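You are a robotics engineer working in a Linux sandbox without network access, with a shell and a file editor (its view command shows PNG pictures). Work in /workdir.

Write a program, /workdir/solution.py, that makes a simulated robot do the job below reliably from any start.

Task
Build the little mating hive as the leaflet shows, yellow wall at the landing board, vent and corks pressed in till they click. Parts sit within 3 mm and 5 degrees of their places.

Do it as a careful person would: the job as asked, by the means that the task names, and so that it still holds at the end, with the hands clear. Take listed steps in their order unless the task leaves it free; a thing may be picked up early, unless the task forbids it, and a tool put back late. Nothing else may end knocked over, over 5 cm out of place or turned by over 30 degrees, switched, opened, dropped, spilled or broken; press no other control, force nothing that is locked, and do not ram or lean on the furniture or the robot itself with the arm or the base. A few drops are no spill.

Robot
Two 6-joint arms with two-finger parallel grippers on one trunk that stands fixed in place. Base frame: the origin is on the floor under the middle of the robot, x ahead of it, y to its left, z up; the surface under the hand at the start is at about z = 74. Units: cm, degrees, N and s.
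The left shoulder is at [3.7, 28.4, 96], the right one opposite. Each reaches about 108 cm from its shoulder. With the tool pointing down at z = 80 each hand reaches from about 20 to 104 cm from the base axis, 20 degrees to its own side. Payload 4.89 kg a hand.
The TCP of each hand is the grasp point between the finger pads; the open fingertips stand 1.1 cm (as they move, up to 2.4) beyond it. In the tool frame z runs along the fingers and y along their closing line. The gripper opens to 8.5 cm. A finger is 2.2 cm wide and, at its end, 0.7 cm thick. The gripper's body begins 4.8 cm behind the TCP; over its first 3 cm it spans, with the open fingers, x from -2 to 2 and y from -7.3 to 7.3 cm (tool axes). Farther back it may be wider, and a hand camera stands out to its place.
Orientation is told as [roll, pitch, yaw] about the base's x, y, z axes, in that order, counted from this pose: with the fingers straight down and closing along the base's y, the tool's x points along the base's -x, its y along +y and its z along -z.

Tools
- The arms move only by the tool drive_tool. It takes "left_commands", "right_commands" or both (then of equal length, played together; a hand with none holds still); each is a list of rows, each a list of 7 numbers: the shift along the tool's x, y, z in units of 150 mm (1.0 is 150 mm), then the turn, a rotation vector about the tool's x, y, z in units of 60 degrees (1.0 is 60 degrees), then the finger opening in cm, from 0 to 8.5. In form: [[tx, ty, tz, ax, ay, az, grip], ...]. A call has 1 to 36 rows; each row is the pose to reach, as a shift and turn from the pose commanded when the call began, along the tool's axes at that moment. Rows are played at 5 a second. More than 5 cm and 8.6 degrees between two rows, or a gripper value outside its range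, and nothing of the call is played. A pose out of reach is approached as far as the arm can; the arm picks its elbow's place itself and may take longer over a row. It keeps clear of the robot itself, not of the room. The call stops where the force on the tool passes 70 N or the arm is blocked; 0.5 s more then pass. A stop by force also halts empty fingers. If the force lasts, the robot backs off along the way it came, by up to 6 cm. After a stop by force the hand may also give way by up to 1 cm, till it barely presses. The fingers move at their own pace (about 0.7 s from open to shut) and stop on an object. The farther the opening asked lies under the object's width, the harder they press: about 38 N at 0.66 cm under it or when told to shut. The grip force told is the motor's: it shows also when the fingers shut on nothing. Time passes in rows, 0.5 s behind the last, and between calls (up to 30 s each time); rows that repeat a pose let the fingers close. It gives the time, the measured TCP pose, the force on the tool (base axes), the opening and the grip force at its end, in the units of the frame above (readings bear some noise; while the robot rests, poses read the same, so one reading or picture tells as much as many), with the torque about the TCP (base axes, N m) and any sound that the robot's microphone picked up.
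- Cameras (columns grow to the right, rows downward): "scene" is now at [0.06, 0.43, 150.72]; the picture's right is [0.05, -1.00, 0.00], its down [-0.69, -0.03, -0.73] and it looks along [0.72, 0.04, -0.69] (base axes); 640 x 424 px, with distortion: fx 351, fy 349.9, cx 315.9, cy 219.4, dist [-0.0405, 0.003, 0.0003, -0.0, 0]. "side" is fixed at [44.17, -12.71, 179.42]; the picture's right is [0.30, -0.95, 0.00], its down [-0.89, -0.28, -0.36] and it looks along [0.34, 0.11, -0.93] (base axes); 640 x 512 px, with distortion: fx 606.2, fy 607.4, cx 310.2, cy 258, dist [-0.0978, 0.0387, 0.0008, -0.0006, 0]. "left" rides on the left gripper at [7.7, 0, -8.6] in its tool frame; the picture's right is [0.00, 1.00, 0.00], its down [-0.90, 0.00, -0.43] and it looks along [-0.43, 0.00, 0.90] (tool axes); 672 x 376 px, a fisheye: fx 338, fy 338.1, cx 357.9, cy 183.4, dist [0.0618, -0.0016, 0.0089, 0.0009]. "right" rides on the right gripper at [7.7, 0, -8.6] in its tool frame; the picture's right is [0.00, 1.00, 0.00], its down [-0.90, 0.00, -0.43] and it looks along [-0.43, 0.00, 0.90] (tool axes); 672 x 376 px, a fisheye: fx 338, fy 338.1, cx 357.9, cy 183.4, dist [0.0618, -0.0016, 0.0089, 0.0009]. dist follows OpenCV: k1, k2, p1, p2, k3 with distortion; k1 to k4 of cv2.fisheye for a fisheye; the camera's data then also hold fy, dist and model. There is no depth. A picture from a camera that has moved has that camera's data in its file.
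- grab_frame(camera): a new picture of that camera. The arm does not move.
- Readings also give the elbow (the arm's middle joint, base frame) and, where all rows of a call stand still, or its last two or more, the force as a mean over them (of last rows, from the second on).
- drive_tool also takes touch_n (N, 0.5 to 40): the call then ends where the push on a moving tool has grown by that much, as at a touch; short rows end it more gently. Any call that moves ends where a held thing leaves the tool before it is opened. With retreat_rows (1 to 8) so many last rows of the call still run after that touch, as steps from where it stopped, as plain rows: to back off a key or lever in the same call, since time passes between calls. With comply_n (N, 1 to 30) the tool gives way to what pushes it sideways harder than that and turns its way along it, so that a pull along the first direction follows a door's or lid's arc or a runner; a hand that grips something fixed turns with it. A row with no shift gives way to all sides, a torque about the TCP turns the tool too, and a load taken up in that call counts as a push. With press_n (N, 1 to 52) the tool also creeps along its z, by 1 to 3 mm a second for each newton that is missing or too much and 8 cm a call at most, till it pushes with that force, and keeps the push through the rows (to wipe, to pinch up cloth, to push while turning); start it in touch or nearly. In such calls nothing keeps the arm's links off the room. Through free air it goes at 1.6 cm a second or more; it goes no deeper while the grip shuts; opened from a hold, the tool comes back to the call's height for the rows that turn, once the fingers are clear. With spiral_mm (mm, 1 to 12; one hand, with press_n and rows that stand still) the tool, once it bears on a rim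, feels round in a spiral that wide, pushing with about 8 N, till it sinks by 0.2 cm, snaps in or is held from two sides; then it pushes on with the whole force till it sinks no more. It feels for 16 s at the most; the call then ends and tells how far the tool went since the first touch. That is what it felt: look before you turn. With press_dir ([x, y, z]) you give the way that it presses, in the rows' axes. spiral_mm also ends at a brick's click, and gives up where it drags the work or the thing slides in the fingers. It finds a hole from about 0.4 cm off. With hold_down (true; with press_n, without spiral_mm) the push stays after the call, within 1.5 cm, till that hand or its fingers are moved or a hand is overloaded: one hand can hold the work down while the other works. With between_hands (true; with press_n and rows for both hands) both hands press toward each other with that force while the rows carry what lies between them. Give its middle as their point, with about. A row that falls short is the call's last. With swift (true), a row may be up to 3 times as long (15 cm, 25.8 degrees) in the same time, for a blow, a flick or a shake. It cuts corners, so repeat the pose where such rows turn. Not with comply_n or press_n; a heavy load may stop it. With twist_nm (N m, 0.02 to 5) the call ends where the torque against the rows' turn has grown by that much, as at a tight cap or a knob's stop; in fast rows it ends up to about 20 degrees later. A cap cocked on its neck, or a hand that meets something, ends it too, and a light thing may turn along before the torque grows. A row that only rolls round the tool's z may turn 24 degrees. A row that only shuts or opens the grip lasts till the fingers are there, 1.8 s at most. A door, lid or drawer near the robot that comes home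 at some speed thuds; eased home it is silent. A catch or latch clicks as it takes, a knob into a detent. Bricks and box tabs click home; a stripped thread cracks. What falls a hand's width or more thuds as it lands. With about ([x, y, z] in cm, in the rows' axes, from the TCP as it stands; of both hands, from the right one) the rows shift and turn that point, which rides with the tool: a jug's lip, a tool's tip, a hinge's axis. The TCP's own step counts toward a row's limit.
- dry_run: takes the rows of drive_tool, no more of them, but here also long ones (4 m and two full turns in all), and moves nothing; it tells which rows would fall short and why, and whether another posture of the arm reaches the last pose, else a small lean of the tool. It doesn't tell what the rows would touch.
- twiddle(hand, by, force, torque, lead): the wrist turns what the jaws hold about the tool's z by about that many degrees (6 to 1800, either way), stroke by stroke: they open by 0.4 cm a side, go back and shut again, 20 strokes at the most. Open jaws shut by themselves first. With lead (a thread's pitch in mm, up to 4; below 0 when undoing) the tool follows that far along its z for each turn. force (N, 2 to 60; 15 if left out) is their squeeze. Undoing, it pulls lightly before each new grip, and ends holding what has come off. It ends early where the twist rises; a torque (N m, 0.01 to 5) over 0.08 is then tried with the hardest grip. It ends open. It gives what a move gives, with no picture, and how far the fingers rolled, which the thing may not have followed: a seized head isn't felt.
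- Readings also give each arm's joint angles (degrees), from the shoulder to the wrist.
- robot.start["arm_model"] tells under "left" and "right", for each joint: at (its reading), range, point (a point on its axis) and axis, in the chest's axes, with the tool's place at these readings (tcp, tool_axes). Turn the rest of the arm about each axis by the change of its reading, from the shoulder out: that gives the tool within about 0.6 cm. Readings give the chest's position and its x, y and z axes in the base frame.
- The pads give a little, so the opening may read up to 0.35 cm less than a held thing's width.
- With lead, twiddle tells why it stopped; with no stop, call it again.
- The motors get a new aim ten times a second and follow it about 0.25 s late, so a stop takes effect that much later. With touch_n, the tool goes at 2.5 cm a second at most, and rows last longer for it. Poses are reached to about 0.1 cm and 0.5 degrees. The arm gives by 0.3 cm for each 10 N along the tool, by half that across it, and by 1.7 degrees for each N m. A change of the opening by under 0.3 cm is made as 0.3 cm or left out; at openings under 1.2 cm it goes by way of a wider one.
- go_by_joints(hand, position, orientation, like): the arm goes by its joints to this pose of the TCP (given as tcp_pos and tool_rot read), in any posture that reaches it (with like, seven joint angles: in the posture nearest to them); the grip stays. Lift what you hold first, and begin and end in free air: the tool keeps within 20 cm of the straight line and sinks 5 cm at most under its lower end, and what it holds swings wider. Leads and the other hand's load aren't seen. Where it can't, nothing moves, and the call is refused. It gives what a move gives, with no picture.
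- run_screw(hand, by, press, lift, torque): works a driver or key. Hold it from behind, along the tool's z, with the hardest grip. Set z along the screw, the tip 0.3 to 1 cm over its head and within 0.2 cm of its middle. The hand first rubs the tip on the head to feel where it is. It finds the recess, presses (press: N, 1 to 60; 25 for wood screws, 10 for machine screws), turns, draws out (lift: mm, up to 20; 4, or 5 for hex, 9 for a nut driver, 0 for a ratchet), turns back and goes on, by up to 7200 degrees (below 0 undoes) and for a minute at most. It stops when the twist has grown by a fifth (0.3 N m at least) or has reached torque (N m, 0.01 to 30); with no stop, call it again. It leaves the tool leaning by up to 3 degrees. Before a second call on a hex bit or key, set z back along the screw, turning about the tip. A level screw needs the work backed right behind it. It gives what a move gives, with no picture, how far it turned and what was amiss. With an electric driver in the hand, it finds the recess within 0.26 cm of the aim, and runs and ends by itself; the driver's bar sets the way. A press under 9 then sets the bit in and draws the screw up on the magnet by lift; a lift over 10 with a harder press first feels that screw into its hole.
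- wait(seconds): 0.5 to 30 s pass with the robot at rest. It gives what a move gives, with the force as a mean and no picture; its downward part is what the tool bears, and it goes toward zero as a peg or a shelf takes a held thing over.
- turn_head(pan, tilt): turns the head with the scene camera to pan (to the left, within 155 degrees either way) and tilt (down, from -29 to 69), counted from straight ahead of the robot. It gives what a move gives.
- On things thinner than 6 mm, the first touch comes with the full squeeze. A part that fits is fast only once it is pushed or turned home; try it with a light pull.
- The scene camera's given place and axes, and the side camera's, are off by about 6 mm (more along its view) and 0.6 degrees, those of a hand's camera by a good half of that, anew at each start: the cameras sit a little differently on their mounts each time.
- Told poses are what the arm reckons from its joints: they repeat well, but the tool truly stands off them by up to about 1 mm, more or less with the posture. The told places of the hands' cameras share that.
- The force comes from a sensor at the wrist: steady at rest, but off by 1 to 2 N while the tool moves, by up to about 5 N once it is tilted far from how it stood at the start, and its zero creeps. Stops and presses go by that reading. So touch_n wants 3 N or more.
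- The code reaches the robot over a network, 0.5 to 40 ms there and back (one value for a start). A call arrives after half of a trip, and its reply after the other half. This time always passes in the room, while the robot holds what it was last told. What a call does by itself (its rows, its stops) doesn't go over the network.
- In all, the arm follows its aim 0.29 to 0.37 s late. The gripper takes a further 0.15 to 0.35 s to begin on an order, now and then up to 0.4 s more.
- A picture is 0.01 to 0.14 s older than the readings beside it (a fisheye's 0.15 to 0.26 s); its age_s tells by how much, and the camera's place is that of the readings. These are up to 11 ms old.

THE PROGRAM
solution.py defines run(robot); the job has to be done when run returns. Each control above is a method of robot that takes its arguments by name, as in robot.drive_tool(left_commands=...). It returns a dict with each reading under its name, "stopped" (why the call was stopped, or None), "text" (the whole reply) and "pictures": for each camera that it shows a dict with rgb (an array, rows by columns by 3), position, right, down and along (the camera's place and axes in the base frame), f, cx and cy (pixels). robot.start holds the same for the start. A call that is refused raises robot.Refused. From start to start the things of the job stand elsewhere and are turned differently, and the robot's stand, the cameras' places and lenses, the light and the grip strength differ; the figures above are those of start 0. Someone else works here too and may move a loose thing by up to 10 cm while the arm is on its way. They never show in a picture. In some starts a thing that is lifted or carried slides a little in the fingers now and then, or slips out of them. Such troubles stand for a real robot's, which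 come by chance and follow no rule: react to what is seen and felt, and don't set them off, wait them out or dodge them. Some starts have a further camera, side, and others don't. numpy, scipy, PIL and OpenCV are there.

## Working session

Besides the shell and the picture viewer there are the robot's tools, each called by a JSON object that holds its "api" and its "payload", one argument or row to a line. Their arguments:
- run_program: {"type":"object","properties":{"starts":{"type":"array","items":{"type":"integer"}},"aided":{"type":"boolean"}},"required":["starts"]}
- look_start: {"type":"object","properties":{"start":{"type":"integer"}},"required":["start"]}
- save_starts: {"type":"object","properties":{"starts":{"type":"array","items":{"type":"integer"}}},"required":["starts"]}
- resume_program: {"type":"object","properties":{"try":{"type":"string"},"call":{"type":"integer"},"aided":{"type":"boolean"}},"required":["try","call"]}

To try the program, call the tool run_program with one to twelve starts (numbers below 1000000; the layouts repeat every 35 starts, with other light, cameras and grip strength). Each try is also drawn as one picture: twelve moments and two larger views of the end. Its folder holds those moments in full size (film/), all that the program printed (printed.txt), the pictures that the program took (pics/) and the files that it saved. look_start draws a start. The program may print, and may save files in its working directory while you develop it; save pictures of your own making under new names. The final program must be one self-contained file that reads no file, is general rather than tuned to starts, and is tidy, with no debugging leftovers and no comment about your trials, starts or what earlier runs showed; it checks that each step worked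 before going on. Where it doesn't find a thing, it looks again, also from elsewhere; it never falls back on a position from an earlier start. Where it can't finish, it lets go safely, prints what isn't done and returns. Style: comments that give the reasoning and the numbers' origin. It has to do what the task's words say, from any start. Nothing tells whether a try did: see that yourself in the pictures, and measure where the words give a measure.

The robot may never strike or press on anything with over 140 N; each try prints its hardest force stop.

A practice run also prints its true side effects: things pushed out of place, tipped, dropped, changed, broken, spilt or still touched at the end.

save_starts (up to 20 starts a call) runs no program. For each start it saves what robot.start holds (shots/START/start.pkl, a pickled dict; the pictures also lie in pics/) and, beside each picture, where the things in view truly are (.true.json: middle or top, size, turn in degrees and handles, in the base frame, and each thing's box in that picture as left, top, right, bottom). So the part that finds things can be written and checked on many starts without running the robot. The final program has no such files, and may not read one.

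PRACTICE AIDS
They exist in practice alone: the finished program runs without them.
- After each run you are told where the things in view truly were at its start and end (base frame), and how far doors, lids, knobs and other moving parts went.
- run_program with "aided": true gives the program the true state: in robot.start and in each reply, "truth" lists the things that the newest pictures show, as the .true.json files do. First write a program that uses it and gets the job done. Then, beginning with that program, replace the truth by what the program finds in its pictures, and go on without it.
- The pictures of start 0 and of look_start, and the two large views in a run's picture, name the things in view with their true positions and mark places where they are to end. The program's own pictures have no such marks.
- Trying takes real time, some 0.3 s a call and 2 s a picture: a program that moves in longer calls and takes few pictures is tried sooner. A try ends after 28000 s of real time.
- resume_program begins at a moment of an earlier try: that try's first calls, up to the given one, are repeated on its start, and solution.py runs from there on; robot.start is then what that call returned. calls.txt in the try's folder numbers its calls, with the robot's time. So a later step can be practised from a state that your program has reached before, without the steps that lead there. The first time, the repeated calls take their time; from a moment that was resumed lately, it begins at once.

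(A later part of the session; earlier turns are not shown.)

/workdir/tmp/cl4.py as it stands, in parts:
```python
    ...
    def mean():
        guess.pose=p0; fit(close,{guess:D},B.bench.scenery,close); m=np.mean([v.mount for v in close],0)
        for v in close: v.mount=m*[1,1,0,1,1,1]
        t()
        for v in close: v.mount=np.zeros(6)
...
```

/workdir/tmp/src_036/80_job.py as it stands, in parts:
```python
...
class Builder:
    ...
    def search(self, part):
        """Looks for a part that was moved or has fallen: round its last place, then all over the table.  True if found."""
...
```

```bash
cd /workdir && md5sum solution.py; cat tmp/chk031.py | head -40; P=runs/036_start1047/pics; ./py dev/mont.py tmp/a.png 3 0.66 $(ls $P/*.png | sort -t/ -k4 -n | grep -v "/000_" | head -8) $P/000_scene.png; sed -n 1,62p src/50_finding.py
```

```text
78758f9a6bd8822ccb49cffbacfb9d70  solution.py
import numpy as np
# start yaw | floor yellow white end end frame x4 excluder feeder gate crown roof vent cork
D='''1015 180 70.7 7.8 70.6 12.4 70.7 .7 60.2 6.3 81.3 6.4 78.9 6.4 75.6 6.4 72.5 6.3 69.2 6.4 66.8 6.3 63.3 6.4 74 12.8 70.8 6.3 70.8 6.4 74.1 6.4 75.8 6.3
1016 180 70.6 7.9 70.7 12.5 70.6 .8 60.1 6.5 81.1 6.4 78.9 6.3 75.7 6.3 72.5 6.4 69.3 6.4 66.8 6.5 63 6.5 74.1 12.8 70.7 6.5 70.7 6.4 74 6.4 75.7 6.5
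1017 -90 64.4 11 59.9 10.9 71.7 10.9 66.1 .5 66 21.5 66 19.1 66.1 15.9 66.1 12.7 66 9.5 66 7.1 66 3.5 59.5 14.3 66 11 65.9 11 65.9 14.4 66 16
1018 -90 63.8 10.9 59.2 11 71 10.9 65.4 .4 65.4 21.4 65.3 19.1 65.3 16 65.3 12.8 65.3 9.6 65.3 7.1 65.3 3.5 58.9 14.4 65.4 10.8 65.2 10.9 65.3 14.3 65.4 15.8
1019 -91 64.1 -25 59.5 -24.9 71.3 -25.1 65.5 -35.6 65.7 -14.5 65.6 -16.8 65.6 -20 65.6 -23.2 65.5 -26.4 65.6 -28.9 65.5 -32.5 59.2 -21.5 65.7 -25 65.7 -24.9 65.6 -21.6 65.7 -20
1020 180 69.7 8 69.7 12.6 69.8 .8 59.2 6.4 80.1 6.5 78 6.5 74.8 6.6 71.6 6.4 68.4 6.5 65.9 6.5 62.2 6.4 73.1 13 69.7 6.5 69.8 6.5 73.1 6.5 64.7 6.4
1021 -90 64 -20.5 59.4 -20.6 71.2 -20.5 65.5 -31 65.4 -10 65.4 -12.3 65.5 -15.5 65.3 -18.7 65.4 -21.9 65.5 -24.3 65.5 -27.9 59 -17.3 65.5 -20.5 65.4 -20.4 65.5 -17.1 65.5 -15.5
1022 -90 64 -28 59.4 -27.9 71.2 -28 65.6 -38.5 65.6 -17.5 65.5 -29.4 65.4 -19.8 65.5 -22.9 65.5 -26.1 65.5 -31.8 65.4 -35.4 59 -24.6 65.6 -27.9 65.5 -27.9 65.5 -24.6 65.6 -22.9
1023 180 70.4 8.1 70.4 12.8 70.4 1 60 6.7 81 6.7 78.6 6.7 75.3 6.6 69 6.7 72.1 6.6 66.6 6.6 62.9 6.7 73.8 13.1 70.4 6.6 70.4 6.5 73.8 6.6 75.4 6.6
1024 -90 67.9 -19 63.3 -19 75.1 -18.9 69.4 -29.5 69.4 -8.5 69.4 -10.7 69.3 -14 69.4 -17.1 69.4 -20.3 69.4 -22.7 69.4 -26.5 62.9 -15.6 69.4 -18.9 69.4 -18.8 69.4 -15.6 69.4 -13.9
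1025 -90 68.5 -32.4 63.9 -32.4 75.7 -32.4 70 -42.9 69.9 -21.9 69.8 -24.1 70 -27.4 69.9 -30.6 69.9 -33.8 69.9 -36.2 70.1 -39.8 63.5 -29 70.1 -32.4 70.1 -32.3 70 -29 70.1 -37.4
1026 180 70.8 8 70.8 12.6 70.8 .8 60.2 6.6 81.3 6.5 79 6.4 75.8 6.5 72.6 6.5 69.4 6.4 66.9 6.6 63.2 6.5 74.2 13 70.8 6.6 70.8 6.6 74.2 6.5 65.8 6.6'''
S=[('yellow',[(0,-6.1)]),('white',[(0,5.7)]),*[('end',[(10.5,0),(-10.5,0)])]*2,*[('frame',[(x,0) for x in(-8.2,-5,-1.8,1.4)])]*4,('excl',[(3.8,0)]),('feeder',[(7.4,0)]),('gate',[(-3.4,-6.45)]),('crown',[(0,0)]),('roof',[(0,0)]),('vent',[(-3.4,0)]),('cork',[(5,0),(-5,0)])]
for l in D.split('\n'):
    v=np.array(l.split(),float); a=np.radians(v[1]); P=v[2:].reshape(-1,2); L=(P[1:]-P[0])@np.array([[np.cos(a),-np.sin(a)],[np.sin(a),np.cos(a)]])+[0,-1.5]
    e=[(round(float(np.linalg.norm(p-np.array(s),axis=1).min()),2),n) for p,(n,s) in zip(L,S)]; print(int(v[0]),sorted(e)[::-1][:2])


# ---------------------------------------------------------------- finding things

def pads(arm, gap):
    """The open pads as a part: those of their edges that stand out clearly in the arm's own camera."""
    inner, tip = gap / 2 - 0.045, fingertip(gap) + 0.055
    shape = Shape(mirrored(-1.1, 1.1, inner, inner + 0.69, tip - 3.85, tip, xs=(1,)), spacing=0.15)
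    (x, y, z), way = shape.edges[:, 0].T, abs(shape.edges[:, 1]).argmax(1)
    inside = abs(y) < inner + 0.1
    shape.edges = shape.edges[(way == 2) & (z < tip - 0.45) & ((x < 0) == inside)
                              | (way == 0) & (abs(x) < 0.6) & (z > tip - 0.1) & inside
                              | (way == 1) & (x > 0) & (z < tip - 1) & ~inside]
    return Part('pads', np.eye(4), shape, arm)


def slants(image, blur):
    """The direction of the colour change at each pixel as cosine and sine of twice its angle.

    Their length levels off at 1 for clear edges, so that no single strong edge outweighs the rest.
    """
    across, down = (cv2.Sobel(image, cv2.CV_32F, *order, scale=1 / 8) for order in ((1, 0), (0, 1)))
    parts = cv2.GaussianBlur(np.dstack([dot(across, across) - dot(down, down), 2 * dot(across, down)]), (0, 0), blur)
    return parts / (norm(parts) + 100)[..., None]


def contrasts(view, directions, poses, edges):
    """For each pose of a body, at how many of its edge samples the colour changes right across the edge."""
    relative = inverse(view.camera()) @ poses
    place = edges[:, 0] @ relative[:, :3, :3].transpose(0, 2, 1) + relative[:, None, :3, 3]
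    pixel = view.pixels(place)
    tangent = unit(view.pixels(place + 0.01 * edges[:, 1] @ relative[:, :3, :3].transpose(0, 2, 1)) - pixel)
    seen = sample(directions, pixel)
    return -np.sum(seen[..., 0] * (tangent[..., 0] ** 2 - tangent[..., 1] ** 2) + seen[..., 1] * 2 * tangent.prod(-1), 1)


def locate(views, part, spread, scenery, tries=4000):
    """Like fit, for one part that may be farther off than its edges lie apart: tries many poses first."""
    poses = screws(np.random.default_rng(0).uniform(-1, 1, (max(1, tries), 6)) @ spread.T)
    scores = np.zeros(len(poses))
    for view in views:
        edges, _ = visible_edges(view, part, scenery(view, part))
        if len(edges):
            stride = 1 + len(edges) * len(views) // 200
            scores += stride * contrasts(view, slants(view.image, 1.5), part.seen_from(view) @ poses, edges[::stride])
    start, results = part.pose, []
    for pose in [np.eye(4), *poses[np.argsort(-scores)[:min(4, tries)]]]:
        part.pose = start @ pose
        fit(views, {part: spread}, scenery, means=[start])
        results.append((part.support, part.hits, part.pose))
    part.support, part.hits, part.pose = max(results, key=lambda result: result[0] * result[1])


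def find_mount(arm, views):
    """Finds how the camera sits on its mount from where its own fingers show.

    The fingers stand still in all pictures, so the mean picture shows them against a blur.
    """
    fingers, steps = pads(arm, views[0].gap), np.arange(-1.1, 1.11, 0.1)
    shifts = np.array(list(itertools.product(steps, repeat=3)))
    poses = shifted(np.tile(views[0].tools[arm], (len(shifts), 1, 1)), -shifts @ views[0].told[:3, :3].T)
    arm.mount = np.zeros(6)
```

View /workdir/tmp/a.png

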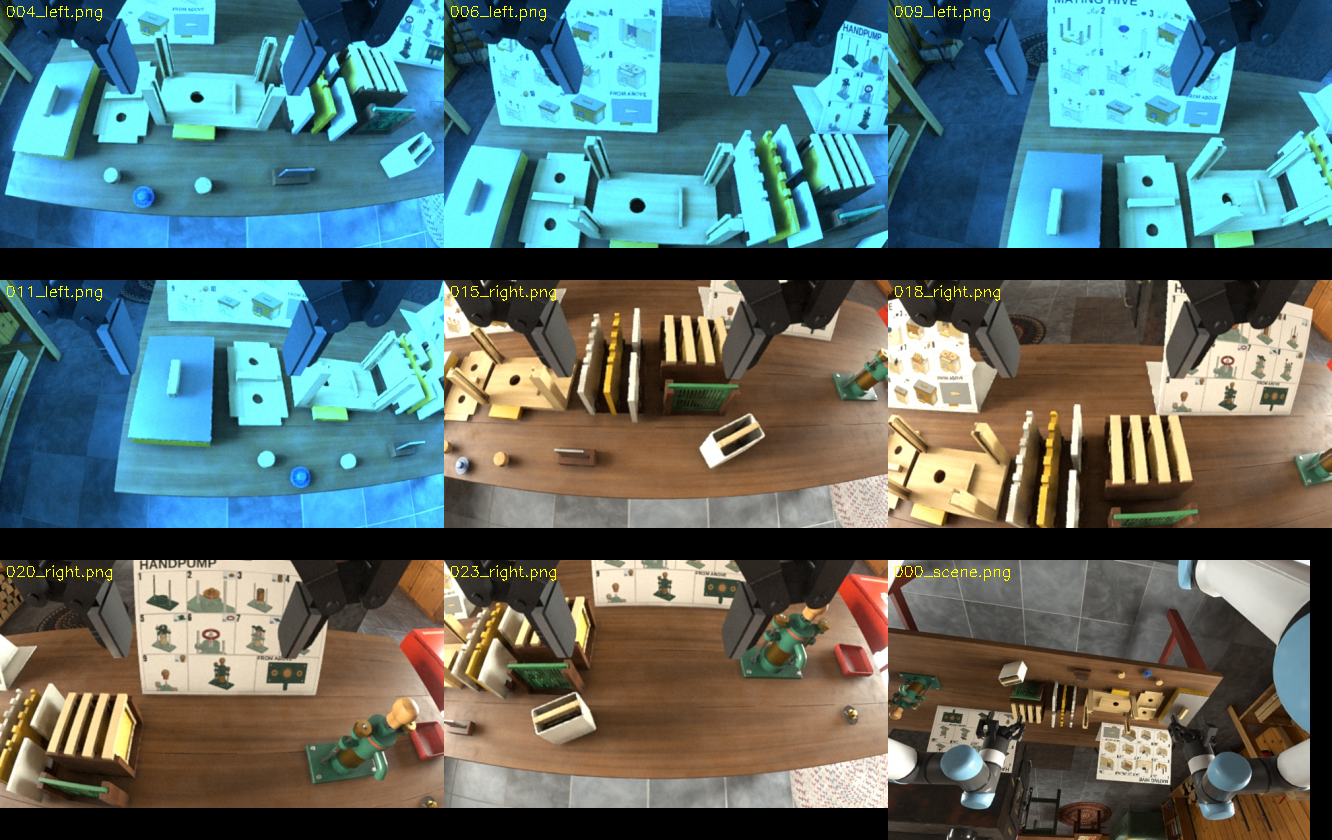

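```bash
cd /workdir && sed -n 62,172p src/50_finding.py; grep -n "cast\|likeness\|\.image\|'rgb'" src/*.py | cut -c1-170; cat dev/evalsurvey.py | head -40
```

```text
    arm.mount = np.zeros(6)
    scores = contrasts(views[0], slants(np.mean([view.image for view in views], 0), 1.0), poses, fingers.shape.edges)
    # A pad has several parallel edges, so the fit starts from a number of good shifts that lie apart.
    results = []
    for _ in range(10):
        start = shifts[scores.argmax()]
        scores[norm(shifts - start) < 0.25] = -np.inf
        arm.mount = np.r_[start, 0, 0, 0]
        fit(views, {fingers: EXACT}, lambda view, part: joined([]), [arm], reaches=(3, 2, 1.5, 1.5))
        results.append((fingers.support, arm.mount))
    fingers.support, arm.mount = max(results, key=lambda result: result[0])
    return fingers


# Ranges of log(red / green) and log(green / blue), both counted from the table's, and of brightness.
COLOURS = {
    'table': ((-0.08, 0.2), (-0.1, 0.2), (40, 145)), 'pale': ((-0.5, -0.07), (-0.5, 0.1), (110, 255)),
    'yellow': ((-0.45, 0.05), (0.18, 2.0), (90, 255)), 'green': ((-1.3, -0.5), (-0.25, 0.4), (30, 255)),
    'blue': ((-1.2, -0.35), (-1.2, -0.5), (30, 255)),
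}
PAINT = {'yellow wall': 'yellow', 'excluder': 'green', 'vent': 'blue'}      # all other parts are pale on top
CELL = 0.3                                  # a chart's cell


def hues(image):
    return -np.diff(np.log(image + 8), axis=-1)


def find_cast(views):
    """The table's hue in a camera: it is the brown that fills most of a picture from above."""
    pixels = np.vstack([view.image[::4, ::4].reshape(-1, 3) for view in views])
    brown = ((hues(pixels) > 0.15) & (hues(pixels) < 0.7)).all(1) & (pixels.mean(1) < 140)
    return np.median(hues(pixels[brown]), 0)


def likeness(image, colour, cast):
    """1 where a pixel has the colour, fading to 0 just outside its ranges."""
    values = *np.moveaxis(hues(image) - cast, -1, 0), image.mean(-1)
    beyond = [np.maximum(low - value, value - high) / soft
              for value, (low, high), soft in zip(values, COLOURS[colour], (0.06, 0.15, 30))]
    return np.clip(1 - np.max(beyond, 0), 0, 1)


class Chart:
    """What some views show on level planes.  What truly lies in a plane shows alike in all of them."""

    def __init__(self, views, low, high, covers):
        self.views = views
        self.cells = np.stack(np.meshgrid(*(np.arange(a, b, CELL) for a, b in zip(low, high))), -1)
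        self.depth_maps = [view.depth_map(covers(view)) for view in views]
        self.layers = {}

    def projections(self, height):
        """Each view's picture laid onto the plane, with a weight that prefers near, steep views."""
        points = np.dstack([self.cells, np.full(self.cells.shape[:2], height)])
        for view, depth_map in zip(self.views, self.depth_maps):
            pixels, sight = view.project(points), view.camera()[:3, 3] - points
            clear = view.inside(pixels) & (sample(depth_map, pixels, cv2.INTER_NEAREST) > norm(sight) - 0.4)
            weight = clear * np.clip(unit(sight)[..., 2] * 25 / norm(sight), 0, 1) ** 2
            yield view, sample(cv2.GaussianBlur(view.image, (0, 0), 0.8), pixels), weight.astype(np.float32)

    def layer(self, height, colour):
        """Edge directions (two channels) and the colour's likeness in one plane."""
        key = round(height, 1), colour
        if key not in self.layers:
            total, weights = 0, 0.02
            for view, image, weight in self.projections(height):
                total = total + np.dstack([slants(image, 0.6), likeness(image, colour, view.arm.cast)]) * weight[..., None]
                weights = weights + weight
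            self.layers[key] = np.ascontiguousarray(np.moveaxis(total, -1, 0) / weights, np.float32)
        return self.layers[key]

    def candidates(self, shape, colour, rest):
        """Scores and poses at which a shape's upper faces fit, best first.  rest is its pose at x = y = yaw = 0."""
        place = carry(rest, shape.edges[:, 0])
        along, one, other = (shape.edges[:, k] @ rest[:3, :3].T for k in (1, 2, 3))
        upper = np.nonzero((np.maximum(one[:, 2], other[:, 2]) > 0.9)
                           & ~hidden(np.array([0, 0, 1e3]), place + 0.07 * (one + other), solids(rest, shape.opaque)))[0]
        upper = upper[np.unique(np.linspace(0, len(upper) - 1, 70).astype(int))]
        place, along, outward = place[upper], along[upper], (one + other)[upper]
        radius, place[:, 2] = norm(place[:, :2]).max(), place[:, 2].round(1)
        border = int((radius + 2) / CELL) + 2
        layers = {z: np.pad(self.layer(z, tint), ((0, 0), (border, border), (border, border)))
                  for z, tint in [(z, colour) for z in np.unique(place[:, 2])] + [(TABLE, 'table')]}
        rows, columns = self.cells.shape[:2]

        def window(point, channel):
            column, row = np.round(point[:2] / CELL).astype(int) + border
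            return layers[point[2].round(1)][channel, row:row + rows, column:column + columns]

        # Much looks like a small part; the true one has the table round it.
        ring = [carry(frame(z=TABLE, yaw=angle), [radius + 1.5, 0, 0]) for angle in range(0, 360, 20)]
        apart = 0.3 + 0.7 * np.mean([window(point, 2) for point in ring], 0) if radius < 4 else 1
        found = []
        # Neighbouring yaws move the part's far end by two cells; a round part needs one yaw.
        yaws = 1 if shape.round and rest[2, 2] > 0.9 else max(72, int(np.pi * radius / CELL))
        for yaw in np.linspace(0, 360, yaws, endpoint=False):
            turn = frame(yaw=yaw)
            edge, tint = np.zeros((2, rows, columns), np.float32)
            for point, way, out in zip(carry(turn, place), carry(turn, along), carry(turn, outward)):
                cv2.scaleAdd(window(point, 0), way[1] ** 2 - way[0] ** 2, edge, edge)
                cv2.scaleAdd(window(point, 1), -2 * way[0] * way[1], edge, edge)
                tint += window(point - out * [0.25, 0.25, 0], 2)
            score = apart * edge * tint / len(place) ** 2
            peaks = np.argwhere((score == cv2.dilate(score, np.ones((5, 5)))) & (score > 0.4 * score.max()) & (score > 0.03))
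            found += [(score[row, column], *self.cells[row, column], yaw) for row, column in peaks]
        tried = []
        for score, x, y, yaw in sorted(found, reverse=True)[:3000]:
            if all(np.hypot(x - a, y - b) > 1.5 or abs(wrap(yaw - c)) > 25 for a, b, c in tried):
                tried.append((x, y, yaw))
                yield score, frame(x, y, 0, yaw) @ rest
src/30_arm.py:123:        self.cast = None                    # the table's hue in this camera
src/40_vision.py:14:        self.image = cv2.GaussianBlur(picture['rgb'].astype(np.float32), (0, 0), 0.6)
src/40_vision.py:15:        self.usable = np.pad(np.ones(np.subtract(self.image.shape[:2], 14), np.uint8), 7)      # without a border
src/40_vision.py:49:        height, width = self.image.shape[:2]
src/40_vision.py:90:    profile = sum(sample(view.image, track + k * tangent[:, None], cv2.INTER_CUBIC) for k in (-1.5, 0, 1.5)) / 3
src/50_finding.py:45:            scores += stride * contrasts(view, slants(view.image, 1.5), part.seen_from(view) @ poses, edges[::stride])
src/50_finding.py:63:    scores = contrasts(views[0], slants(np.mean([view.image for view in views], 0), 1.0), poses, fingers.shape.edges)
src/50_finding.py:90:def find_cast(views):
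src/50_finding.py:92:    pixels = np.vstack([view.image[::4, ::4].reshape(-1, 3) for view in views])
src/50_finding.py:97:def likeness(image, colour, cast):
src/50_finding.py:99:    values = *np.moveaxis(hues(image) - cast, -1, 0), image.mean(-1)
src/50_finding.py:121:            yield view, sample(cv2.GaussianBlur(view.image, (0, 0), 0.8), pixels), weight.astype(np.float32)
src/50_finding.py:124:        """Edge directions (two channels) and the colour's likeness in one plane."""
src/50_finding.py:129:                total = total + np.dstack([slants(image, 0.6), likeness(image, colour, view.arm.cast)]) * weight[..., None]
src/55_space.py:33:            rays = view.rays(np.dstack(np.indices(view.image.shape[:2])[::-1]))
src/55_space.py:36:            slant = slants(view.image, max(0.8, 0.35 * CELL * view.picture['f'] / norm(middle - view.camera()[:3, 3])))
src/55_space.py:41:            layers = np.dstack([forms, likeness(view.image, colour, view.arm.cast)]).astype(np.float32)
src/60_bench.py:223:            votes, sights = votes + weight * likeness(image, 'table', view.arm.cast), sights + weight
src/80_job.py:161:            arm.cast = find_cast(own)
import sys,re,os; sys.path.insert(0,'dev')
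from lib import *
import lib
def one(run):
    s=int(run.split('start')[-1]); t=time.time(); LOG.clear()
    V,arms=run_views(run,0,26); V=V[:8]; B=Bench(); fingers=[]
    for a in arms.values():
        own=[v for v in V if v.arm is a]; a.cast=find_cast(own); fingers.append(find_mount(a,own))
    B.take_stock(V,fingers); T=truth_parts(LAY[s%35]); o=[]
    for p in B.parts:
        q=min((q for q in T if q.name==p.name),key=lambda q:norm(q.pose[:2,3]-p.pose[:2,3])); e=norm(q.pose[:2,3]-p.pose[:2,3])
        a=0 if p.shape.round else min(abs(wrap(heading(p.pose@t)-heading(q.pose))) for t in turns(p.name))
        if e>.3 or a>1.5 or p.support<.55: o.append('%s e%.2f a%.1f s%.2f'%(p.name,e,a,p.support))
    pickle.dump(' '.join(LOG),open(f'tmp/survlog_{s}.pkl','wb'))
    return '%s %.0fs missing %s pads %s foreign %d | %s'%(run,time.time()-t,B.missing(),np.array([f.support for f in fingers]),len(B.foreign),'; '.join(o))
if __name__=='__main__':
    from multiprocessing import Pool
    for r in Pool(2).imap(one,sys.argv[1:]): print(r,flush=True)
```

```bash
cd /workdir && cat > tmp/casts.py <<'E'
import cv2,glob,numpy as np,re
np.set_printoptions(suppress=True,precision=2,linewidth=180)
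seen={}
for f in glob.glob('runs/*/pics/000_*.png')+glob.glob('shots/*/pics/000_*.png'):
    s=int(re.search(r'(\d+)/pics',f)[1]); k=f.split('_')[-1][:-4]
    if (s,k) in seen: continue
    im=cv2.imread(f)[::4,::4,::-1].reshape(-1,3).astype(float); h=-np.diff(np.log(im+8),axis=1)
    seen[s,k]=(np.median(h,0),np.median(im.mean(1)),(im>250).any(1).mean(),f)
print(len(seen),len({s for s,_ in seen}))
for k in('left','right','scene','side'):
    L=[(v[0].sum(),s,v) for (s,c),v in seen.items() if c==k]; L.sort(key=lambda t:t[0])
    print(k,len(L),'median',np.median([l[2][0] for l in L],0),'bright',np.percentile([l[2][1] for l in L],[0,5,50,95,100]))
    for l in L[:3]+L[-2:]: print('   ',l[1],l[2][0],'%.0f sat %.2f'%l[2][1:3])
a=cv2.imread('runs/036_start1047/pics/004_left.png')[::-1,::-1,::-1]; b=cv2.imread('runs/036_start1047/pics/015_right.png')[::-1,::-1,::-1]
p=lambda im,x,y:im[int(y/.66)-2:int(y/.66)+3,int(x/.66)-2:int(x/.66)+3].reshape(-1,3).mean(0)
for n,(x,y) in dict(table=(250,165),table2=(60,175),table3=(230,50),floor=(215,85),crown=(110,105),cork=(203,184),roof=(35,120),yellow=(195,132),vent=(143,197),feeder=(400,160),pad=(122,60),leaflet=(140,38),frames=(385,65),excl=(392,122),ywall=(325,105)).items(): print('L',n,p(a,x,y))
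for n,(x,y) in dict(table=(160,170),floor=(55,95),cork=(57,178),yellow=(60,132),vent=(17,185),feeder=(272,178),pad=(112,70),excl=(250,115),ywall=(170,100)).items(): print('R',n,p(b,x,y))
E
./py tmp/casts.py
```

```text
516 129
left 129 median [0.11 0.14] bright [ 83.33  87.27 105.33 130.6  169.67]
    1047 [-0.82 -0.27] 126 sat 0.29
    1031 [0.03 0.02] 110 sat 0.01
    29 [0.05 0.03] 118 sat 0.05
    1043 [0.24 0.34] 92 sat 0.01
    148 [0.22 0.4 ] 115 sat 0.21
right 129 median [0.17 0.21] bright [ 69.33  75.27  94.   123.33 135.33]
    1031 [ 0.01 -0.02] 112 sat 0.00
    147 [0.02 0.01] 131 sat 0.04
    109 [0.06 0.03] 118 sat 0.04
    1049 [0.32 0.36] 77 sat 0.00
    1045 [0.33 0.39] 86 sat 0.02
scene 129 median [0.08 0.1 ] bright [ 59.33  71.13  83.67 101.67 130.  ]
    1 [-0.03  0.  ] 80 sat 0.00
    123 [-0.02  0.  ] 71 sat 0.06
    1030 [ 0.   -0.02] 81 sat 0.00
    1033 [0.19 0.21] 82 sat 0.02
    133 [0.2 0.2] 89 sat 0.02
side 129 median [0.09 0.11] bright [ 64.    69.93  81.67 104.33 129.  ]
    1031 [0.03 0.  ] 83 sat 0.00
    1 [0.03 0.04] 80 sat 0.00
    141 [0.05 0.02] 80 sat 0.00
    1036 [0.18 0.19] 129 sat 0.12
    1018 [0.17 0.2 ] 86 sat 0.03
L table [ 71.16 133.4  153.92]
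L table2 [ 88.6  186.08 252.68]
L table3 [ 63.4  114.96 126.76]
L floor [121.64 254.   254.04]
L crown [ 97.08 201.12 216.2 ]
L cork [118.52 252.2  254.28]
L roof [124.96 253.8  254.12]
L yellow [121.84 253.16 185.12]
L vent [ 45.16 178.12 254.64]
L feeder [123.24 253.64 254.08]
L pad [ 37.8  102.08 163.52]
L leaflet [124.4  254.76 254.28]
L frames [103.44 211.84 218.52]
L excl [17.28 84.24 93.76]
L ywall [ 79.6  156.52  82.48]
R table [131.84  91.96  58.6 ]
R floor [254.16 238.24 169.68]
R cork [252.52 208.8  133.4 ]
R yellow [254.36 236.32 129.6 ]
R vent [125.16 147.88 179.28]
R feeder [254.16 254.24 254.4 ]
R pad [82.44 80.52 73.68]
R excl [34.8  34.96 16.76]
R ywall [87.88 62.   20.92]
```

```bash
cd /workdir && cat > tmp/meds.py <<'E'
import cv2,glob,numpy as np,re
np.set_printoptions(suppress=True,precision=2,linewidth=180)
M={}
for d in sorted(glob.glob('runs/0[123]*_start*')):
    s=int(d.split('start')[-1])
    for k in('left','right'):
        fs=[f for f in sorted(glob.glob(d+'/pics/*_%s.png'%k)) if 0<int(f.split('/')[-1].split('_')[0])<27][:4]
        if len(fs)==4 and (s,k) not in M: M[s,k]=np.median(np.vstack([cv2.imread(f)[::4,::4,::-1].reshape(-1,3) for f in fs]),0)
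A=np.array(list(M.values())); U=np.median(A,0); print(len(A),U,np.percentile(A,[0,5,95,100],0))
p=np.ptp(np.log(U/A),axis=1)
for i in np.argsort(-p)[:6]: print(list(M)[i],A[i],p[i])
E
./py tmp/meds.py; sed -n 28,44p src/55_space.py; sed -n 152,165p src/80_job.py
```

```text
258 [126.  96.  69.] [[ 64.    69.    49.  ]
 [106.85  78.    55.  ]
 [156.15 121.    91.  ]
 [185.   144.   159.  ]]
(1047, 'left') [ 64. 132. 159.] 1.5121965212147783
(1042, 'right') [139.  85.  52.] 0.3810548121950457
(1039, 'left') [133. 109.  96.] 0.27617446560030107
(1031, 'left') [118.  98.  85.] 0.27414203437887036
(7, 'right') [137.  88.  58.] 0.257362512927487
(141, 'left') [133. 105.  93.] 0.2444257672857207
                                     indexing='ij'), -1)
        points = cells.reshape(len(cells), -1, 3)
        known, middle = bench.standing(core=True), [*(low + high) / 2, TABLE]
        total, weights = np.zeros((*points.shape[:2], 7), np.float32), 0.8
        for view in views:
            rays = view.rays(np.dstack(np.indices(view.image.shape[:2])[::-1]))
            right, down = unit(np.gradient(rays, axis=1)), unit(np.gradient(rays, axis=0))
            # The blur keeps an edge from falling between the cells.
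            slant = slants(view.image, max(0.8, 0.35 * CELL * view.picture['f'] / norm(middle - view.camera()[:3, 3])))
            forms = -slant[..., :1] * (products(right, right) - products(down, down)) - 2 * slant[..., 1:] * products(right, down)
            pixels, distance = view.project(points), norm(points - view.camera()[:3, 3])
            depth = sample(view.depth_map(joined([bench.covers(view), known])), pixels, cv2.INTER_NEAREST)
            weight = np.float32(view.inside(pixels) & (depth > distance - 0.6))
            layers = np.dstack([forms, likeness(view.image, colour, view.arm.cast)]).astype(np.float32)
            total += np.dstack([sample(layers[..., :4], pixels), sample(layers[..., 4:], pixels)]) * weight[..., None]
            weights = weights + weight
        self.field = (total / weights[..., None]).reshape(*cells.shape[:3], 7)
        return views

    def survey(self):
        self.bench = Bench()
        views, fingers = self.look_from(OUTLOOKS), []
        for arm in self.arms.values():
            own = [view for view in views if view.arm is arm]
            if not own:
                raise Trouble('the %s arm cannot look over the table' % arm.side)
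            arm.cast = find_cast(own)
            fingers.append(find_mount(arm, own))
        self.bench.take_stock(views, fingers)
        views += self.look_from(SIDE_LOOKS)
        self.bench.adjust(views, fingers)
```

```bash
cd /workdir && md5sum solution.py tmp/final_036.py && wc -l solution.py src/*.py && diff -r src tmp/src_036 && echo same && cat src/40_vision.py
```

```text
78758f9a6bd8822ccb49cffbacfb9d70  solution.py
78758f9a6bd8822ccb49cffbacfb9d70  tmp/final_036.py
  2378 solution.py
    16 src/00_head.py
   155 src/10_geometry.py
   171 src/20_parts.py
   196 src/30_arm.py
   163 src/40_vision.py
   172 src/50_finding.py
    98 src/55_space.py
   246 src/60_bench.py
   313 src/70_planning.py
   162 src/75_righting.py
   708 src/80_job.py
  4778 total
same


# ---------------------------------------------------------------- pictures

class View:
    """One picture of a hand's fisheye camera, with the tools' poses at that moment."""

    def __init__(self, arm, picture, arms):
        self.arm, self.gap, self.picture = arm, arm.gap, picture
        self.tools = {each: each.pose for each in arms}
        self.hands = joined([solids(arm.pose, hand_boxes(arm.gap)[:-1])]
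                            + [arm_solids(other.side, other.pose, other.gap) for other in arms if other is not arm])
        self.mount = np.zeros(6)            # how this one picture is off, beyond the camera's mount
        self.image = cv2.GaussianBlur(picture['rgb'].astype(np.float32), (0, 0), 0.6)
        self.usable = np.pad(np.ones(np.subtract(self.image.shape[:2], 14), np.uint8), 7)      # without a border
        self.told = frame(*picture['position'])
        axes = np.stack([picture['right'], picture['down'], picture['along']], 1)
        self.told[:3, :3] = Rotation.from_matrix(axes).as_matrix()

    def camera(self):
        return self.told @ screw(self.arm.mount + self.mount)

    def pixels(self, points):
        """Projects points that are given in the camera's frame."""
        lens = self.picture
        radius = np.maximum(norm(points[..., :2]), 1e-9)
        angle = np.arctan2(radius, points[..., 2])
        scale = angle * np.polyval([*lens['dist'][::-1], 1], angle ** 2) / radius
        return points[..., :2] * scale[..., None] * [lens['f'], lens['fy']] + [lens['cx'], lens['cy']]

    def project(self, points):
        return self.pixels(carry(inverse(self.camera()), points))

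    def inside(self, pixels):
        pixels = np.clip(pixels + 0.5, 0, np.array(self.usable.shape[::-1]) - 1).astype(int)
        return self.usable[pixels[..., 1], pixels[..., 0]] > 0

    def rays(self, pixels):
        """The directions in the base frame in which some pixels look."""
        lens = self.picture
        flat = (pixels - [lens['cx'], lens['cy']]) / [lens['f'], lens['fy']]
        angle = norm(flat)
        for _ in range(5):
            angle = norm(flat) / np.polyval([*lens['dist'][::-1], 1], angle ** 2)
        return np.dstack([unit(flat) * np.sin(angle)[..., None], np.cos(angle)]) @ self.camera()[:3, :3].T

    def depth_map(self, rows):
        """For each pixel, the distance to the nearest of the solids, their outlines widened by a few pixels."""
        height, width = self.image.shape[:2]
        rays = self.rays(np.stack(np.meshgrid(np.arange(1, width, 3), np.arange(1, height, 3)), -1))
        found = depths(self.camera()[:3, 3], rays.reshape(-1, 3), rows).reshape(rays.shape[:2])
        return cv2.resize(cv2.erode(found.astype(np.float32), np.ones((3, 3))), (width, height), interpolation=cv2.INTER_NEAREST)


def sample(image, pixels, method=cv2.INTER_LINEAR):
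    return cv2.remap(image, pixels.astype(np.float32), None, method)


def visible_edges(view, part, others):
    """The edge samples of a part that the view shows, each with a weight."""
    pose, eye = part.seen_from(view), view.camera()[:3, 3]
    place, along, one, other = part.shape.edges.transpose(1, 0, 2)
    to_eye = unit(carry(inverse(pose), eye) - place)
    facing = np.stack([dot(to_eye, one), dot(to_eye, other)])
    points = carry(pose, place)
    shown = np.where(dot(one, other) > 0.5, facing.prod(0) < 0, facing.max(0) > 0.1)
    index = np.nonzero(shown & (abs(dot(to_eye, along)) < 0.93) & view.inside(view.project(points)))[0]
    outside = carry(pose, place + 0.07 * (one + other))
    index = index[~hidden(eye, outside[index], joined([solids(pose, part.shape.opaque), others]))]
    # An outline shows better than a crease between two faces of one colour.
    return part.shape.edges[index], np.where(facing.min(0)[index] < 0, 1.0, 0.5)


def measure_edges(view, pose, edges, reach):
    """Looks across each edge sample for the nearest clear change of colour, up to reach pixels away.

    Gives the offsets found, their contrasts, the samples' places in the camera's frame and by how
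    many pixels an offset changes for each cm that such a place moves.
    """
    relative = inverse(view.camera()) @ pose
    place = carry(relative, edges[:, 0])
    along = edges[:, 1] @ relative[:3, :3].T
    across = unit(np.cross(place, along))
    pixel = view.pixels(place)
    tangent = unit(view.pixels(place + 0.01 * along) - pixel)
    normal = tangent[:, ::-1] * [1, -1]
    slope = across * dot(view.pixels(place + 0.01 * across) - pixel, normal)[:, None] / 0.01
    steps = np.arange(-reach - 1, reach + 1.01, 0.5)
    track = pixel[:, None] + steps[:, None] * normal[:, None]
    profile = sum(sample(view.image, track + k * tangent[:, None], cv2.INTER_CUBIC) for k in (-1.5, 0, 1.5)) / 3
    change = np.sqrt(np.mean((profile[:, 2:] - profile[:, :-2]) ** 2, 2))
    before, here, after = change[:, :-2], change[:, 1:-1], change[:, 2:]
    peaks = np.where((here > before) & (here >= after), here, 0)
    best = (np.arange(len(pixel)), (peaks * np.exp(-(steps[2:-2] / reach) ** 2)).argmax(1))
    offset = steps[2:-2][best[1]] + np.clip(
        0.25 * (before - after)[best] / np.minimum((before - 2 * here + after)[best], -1e-6), -0.25, 0.25)
    # A camera's blur spreads light into the dark, so a clear edge shows 0.3 pixels toward its dark side.
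    first, last = (profile.mean(2)[best[0], np.clip(best[1] + 2 + k, 0, len(steps) - 1)] for k in (-4, 4))
    return offset - 0.3 * np.clip(3 * (first - last) / (first + last + 1), -1, 1), peaks[best], place, slope


def doubt(*sizes, about=np.eye(4)):
    """How far off a pose may be: three shifts and three turns, along the axes of a frame within the part."""
    axes, lever = about[:3, :3], np.radians(np.cross(about[:3, 3], about[:3, :3].T).T)
    return np.block([[axes, lever], [0 * axes, axes]]) * sizes


STANDING = doubt(0.7, 0.7, 0.05, 0.05, 0.05, 5.0)
EXACT = doubt(*[0.005] * 6)
MOUNT_DOUBT = doubt(0.3, 0.3, 0.3, 0.25, 0.25, 0.25)        # a camera on its mount, as the task gives it


def fit(views, doubts, scenery, cameras=(), reaches=(6, 4, 2.5, 1.5), means=None):
    """Moves parts until their edges lie on the pictures' edges: robust least squares, coarse to fine.

    doubts maps each part to how far off its present pose (or the one in means) may be.  scenery(view, part)
    gives the solids that may hide it.  The mounts of the given cameras (arms or single views) are fitted as well.
    """
    parts = list(doubts)
    starts = means or [part.pose for part in parts]
    spreads = block_diag(*doubts.values(), *[MOUNT_DOUBT] * len(cameras))
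    prior = inverse(spreads @ spreads.T)
    sights = []
    for view, (slot, part) in itertools.product(views, enumerate(parts)):
        if part.name != 'pads' or part.arm is view.arm:
            edges, weights = visible_edges(view, part, scenery(view, part))
            if len(edges):
                sights.append((view, slot, edges, weights))
    if not sights:
        for part in parts:
            part.support = part.hits = 0.0
        return
    for reach in reaches:
        terms = []
        for view, slot, edges, weights in sights:
            pose = parts[slot].seen_from(view)
            offset, contrast, place, slope = measure_edges(view, pose, edges, reach)
            own = slope @ (inverse(view.camera()) @ pose)[:3, :3]
            rows, columns = np.hstack([own, np.radians(np.cross(edges[:, 0], own))]), np.arange(6) + 6 * slot
            for index, camera in enumerate(cameras, len(parts)):
                if camera in (view, view.arm):
                    rows = np.hstack([rows, -slope, -np.radians(np.cross(place, slope))])
                    columns = np.r_[columns, np.arange(6) + 6 * index]
            terms.append((rows, columns, offset, weights * np.clip((contrast - 2) / 12, 0, 1)))
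        moved = np.concatenate([between(start, part.pose) for start, part in zip(starts, parts)] + [each.mount for each in cameras])
        step = np.zeros(len(prior))
        for _ in range(6):
            normal, pull = prior.copy(), -prior @ moved
            for rows, columns, offset, weight in terms:
                weighted = rows.T * weight / (1 + ((offset - rows @ step[columns]) / (0.3 * reach)) ** 2)
                normal[np.ix_(columns, columns)] += weighted @ rows
                pull[columns] += weighted @ offset
            step = np.linalg.solve(normal, pull)
        for part, motion in zip(parts, step.reshape(-1, 6)):
            part.pose = part.pose @ screw(motion)
        for camera, motion in zip(cameras, step.reshape(-1, 6)[len(parts):]):
            camera.mount = camera.mount + motion
    found, expected = np.zeros((2, len(parts)))
    for (_, slot, _, weights), (rows, columns, offset, weight) in zip(sights, terms):
        found[slot] += weight @ np.exp(-(offset - rows @ step[columns]) ** 2)
        expected[slot] += weights.sum()
    for part, hits, total in zip(parts, found, expected):
        part.support, part.hits = hits / (total + 10), hits             # a handful of samples proves nothing
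```

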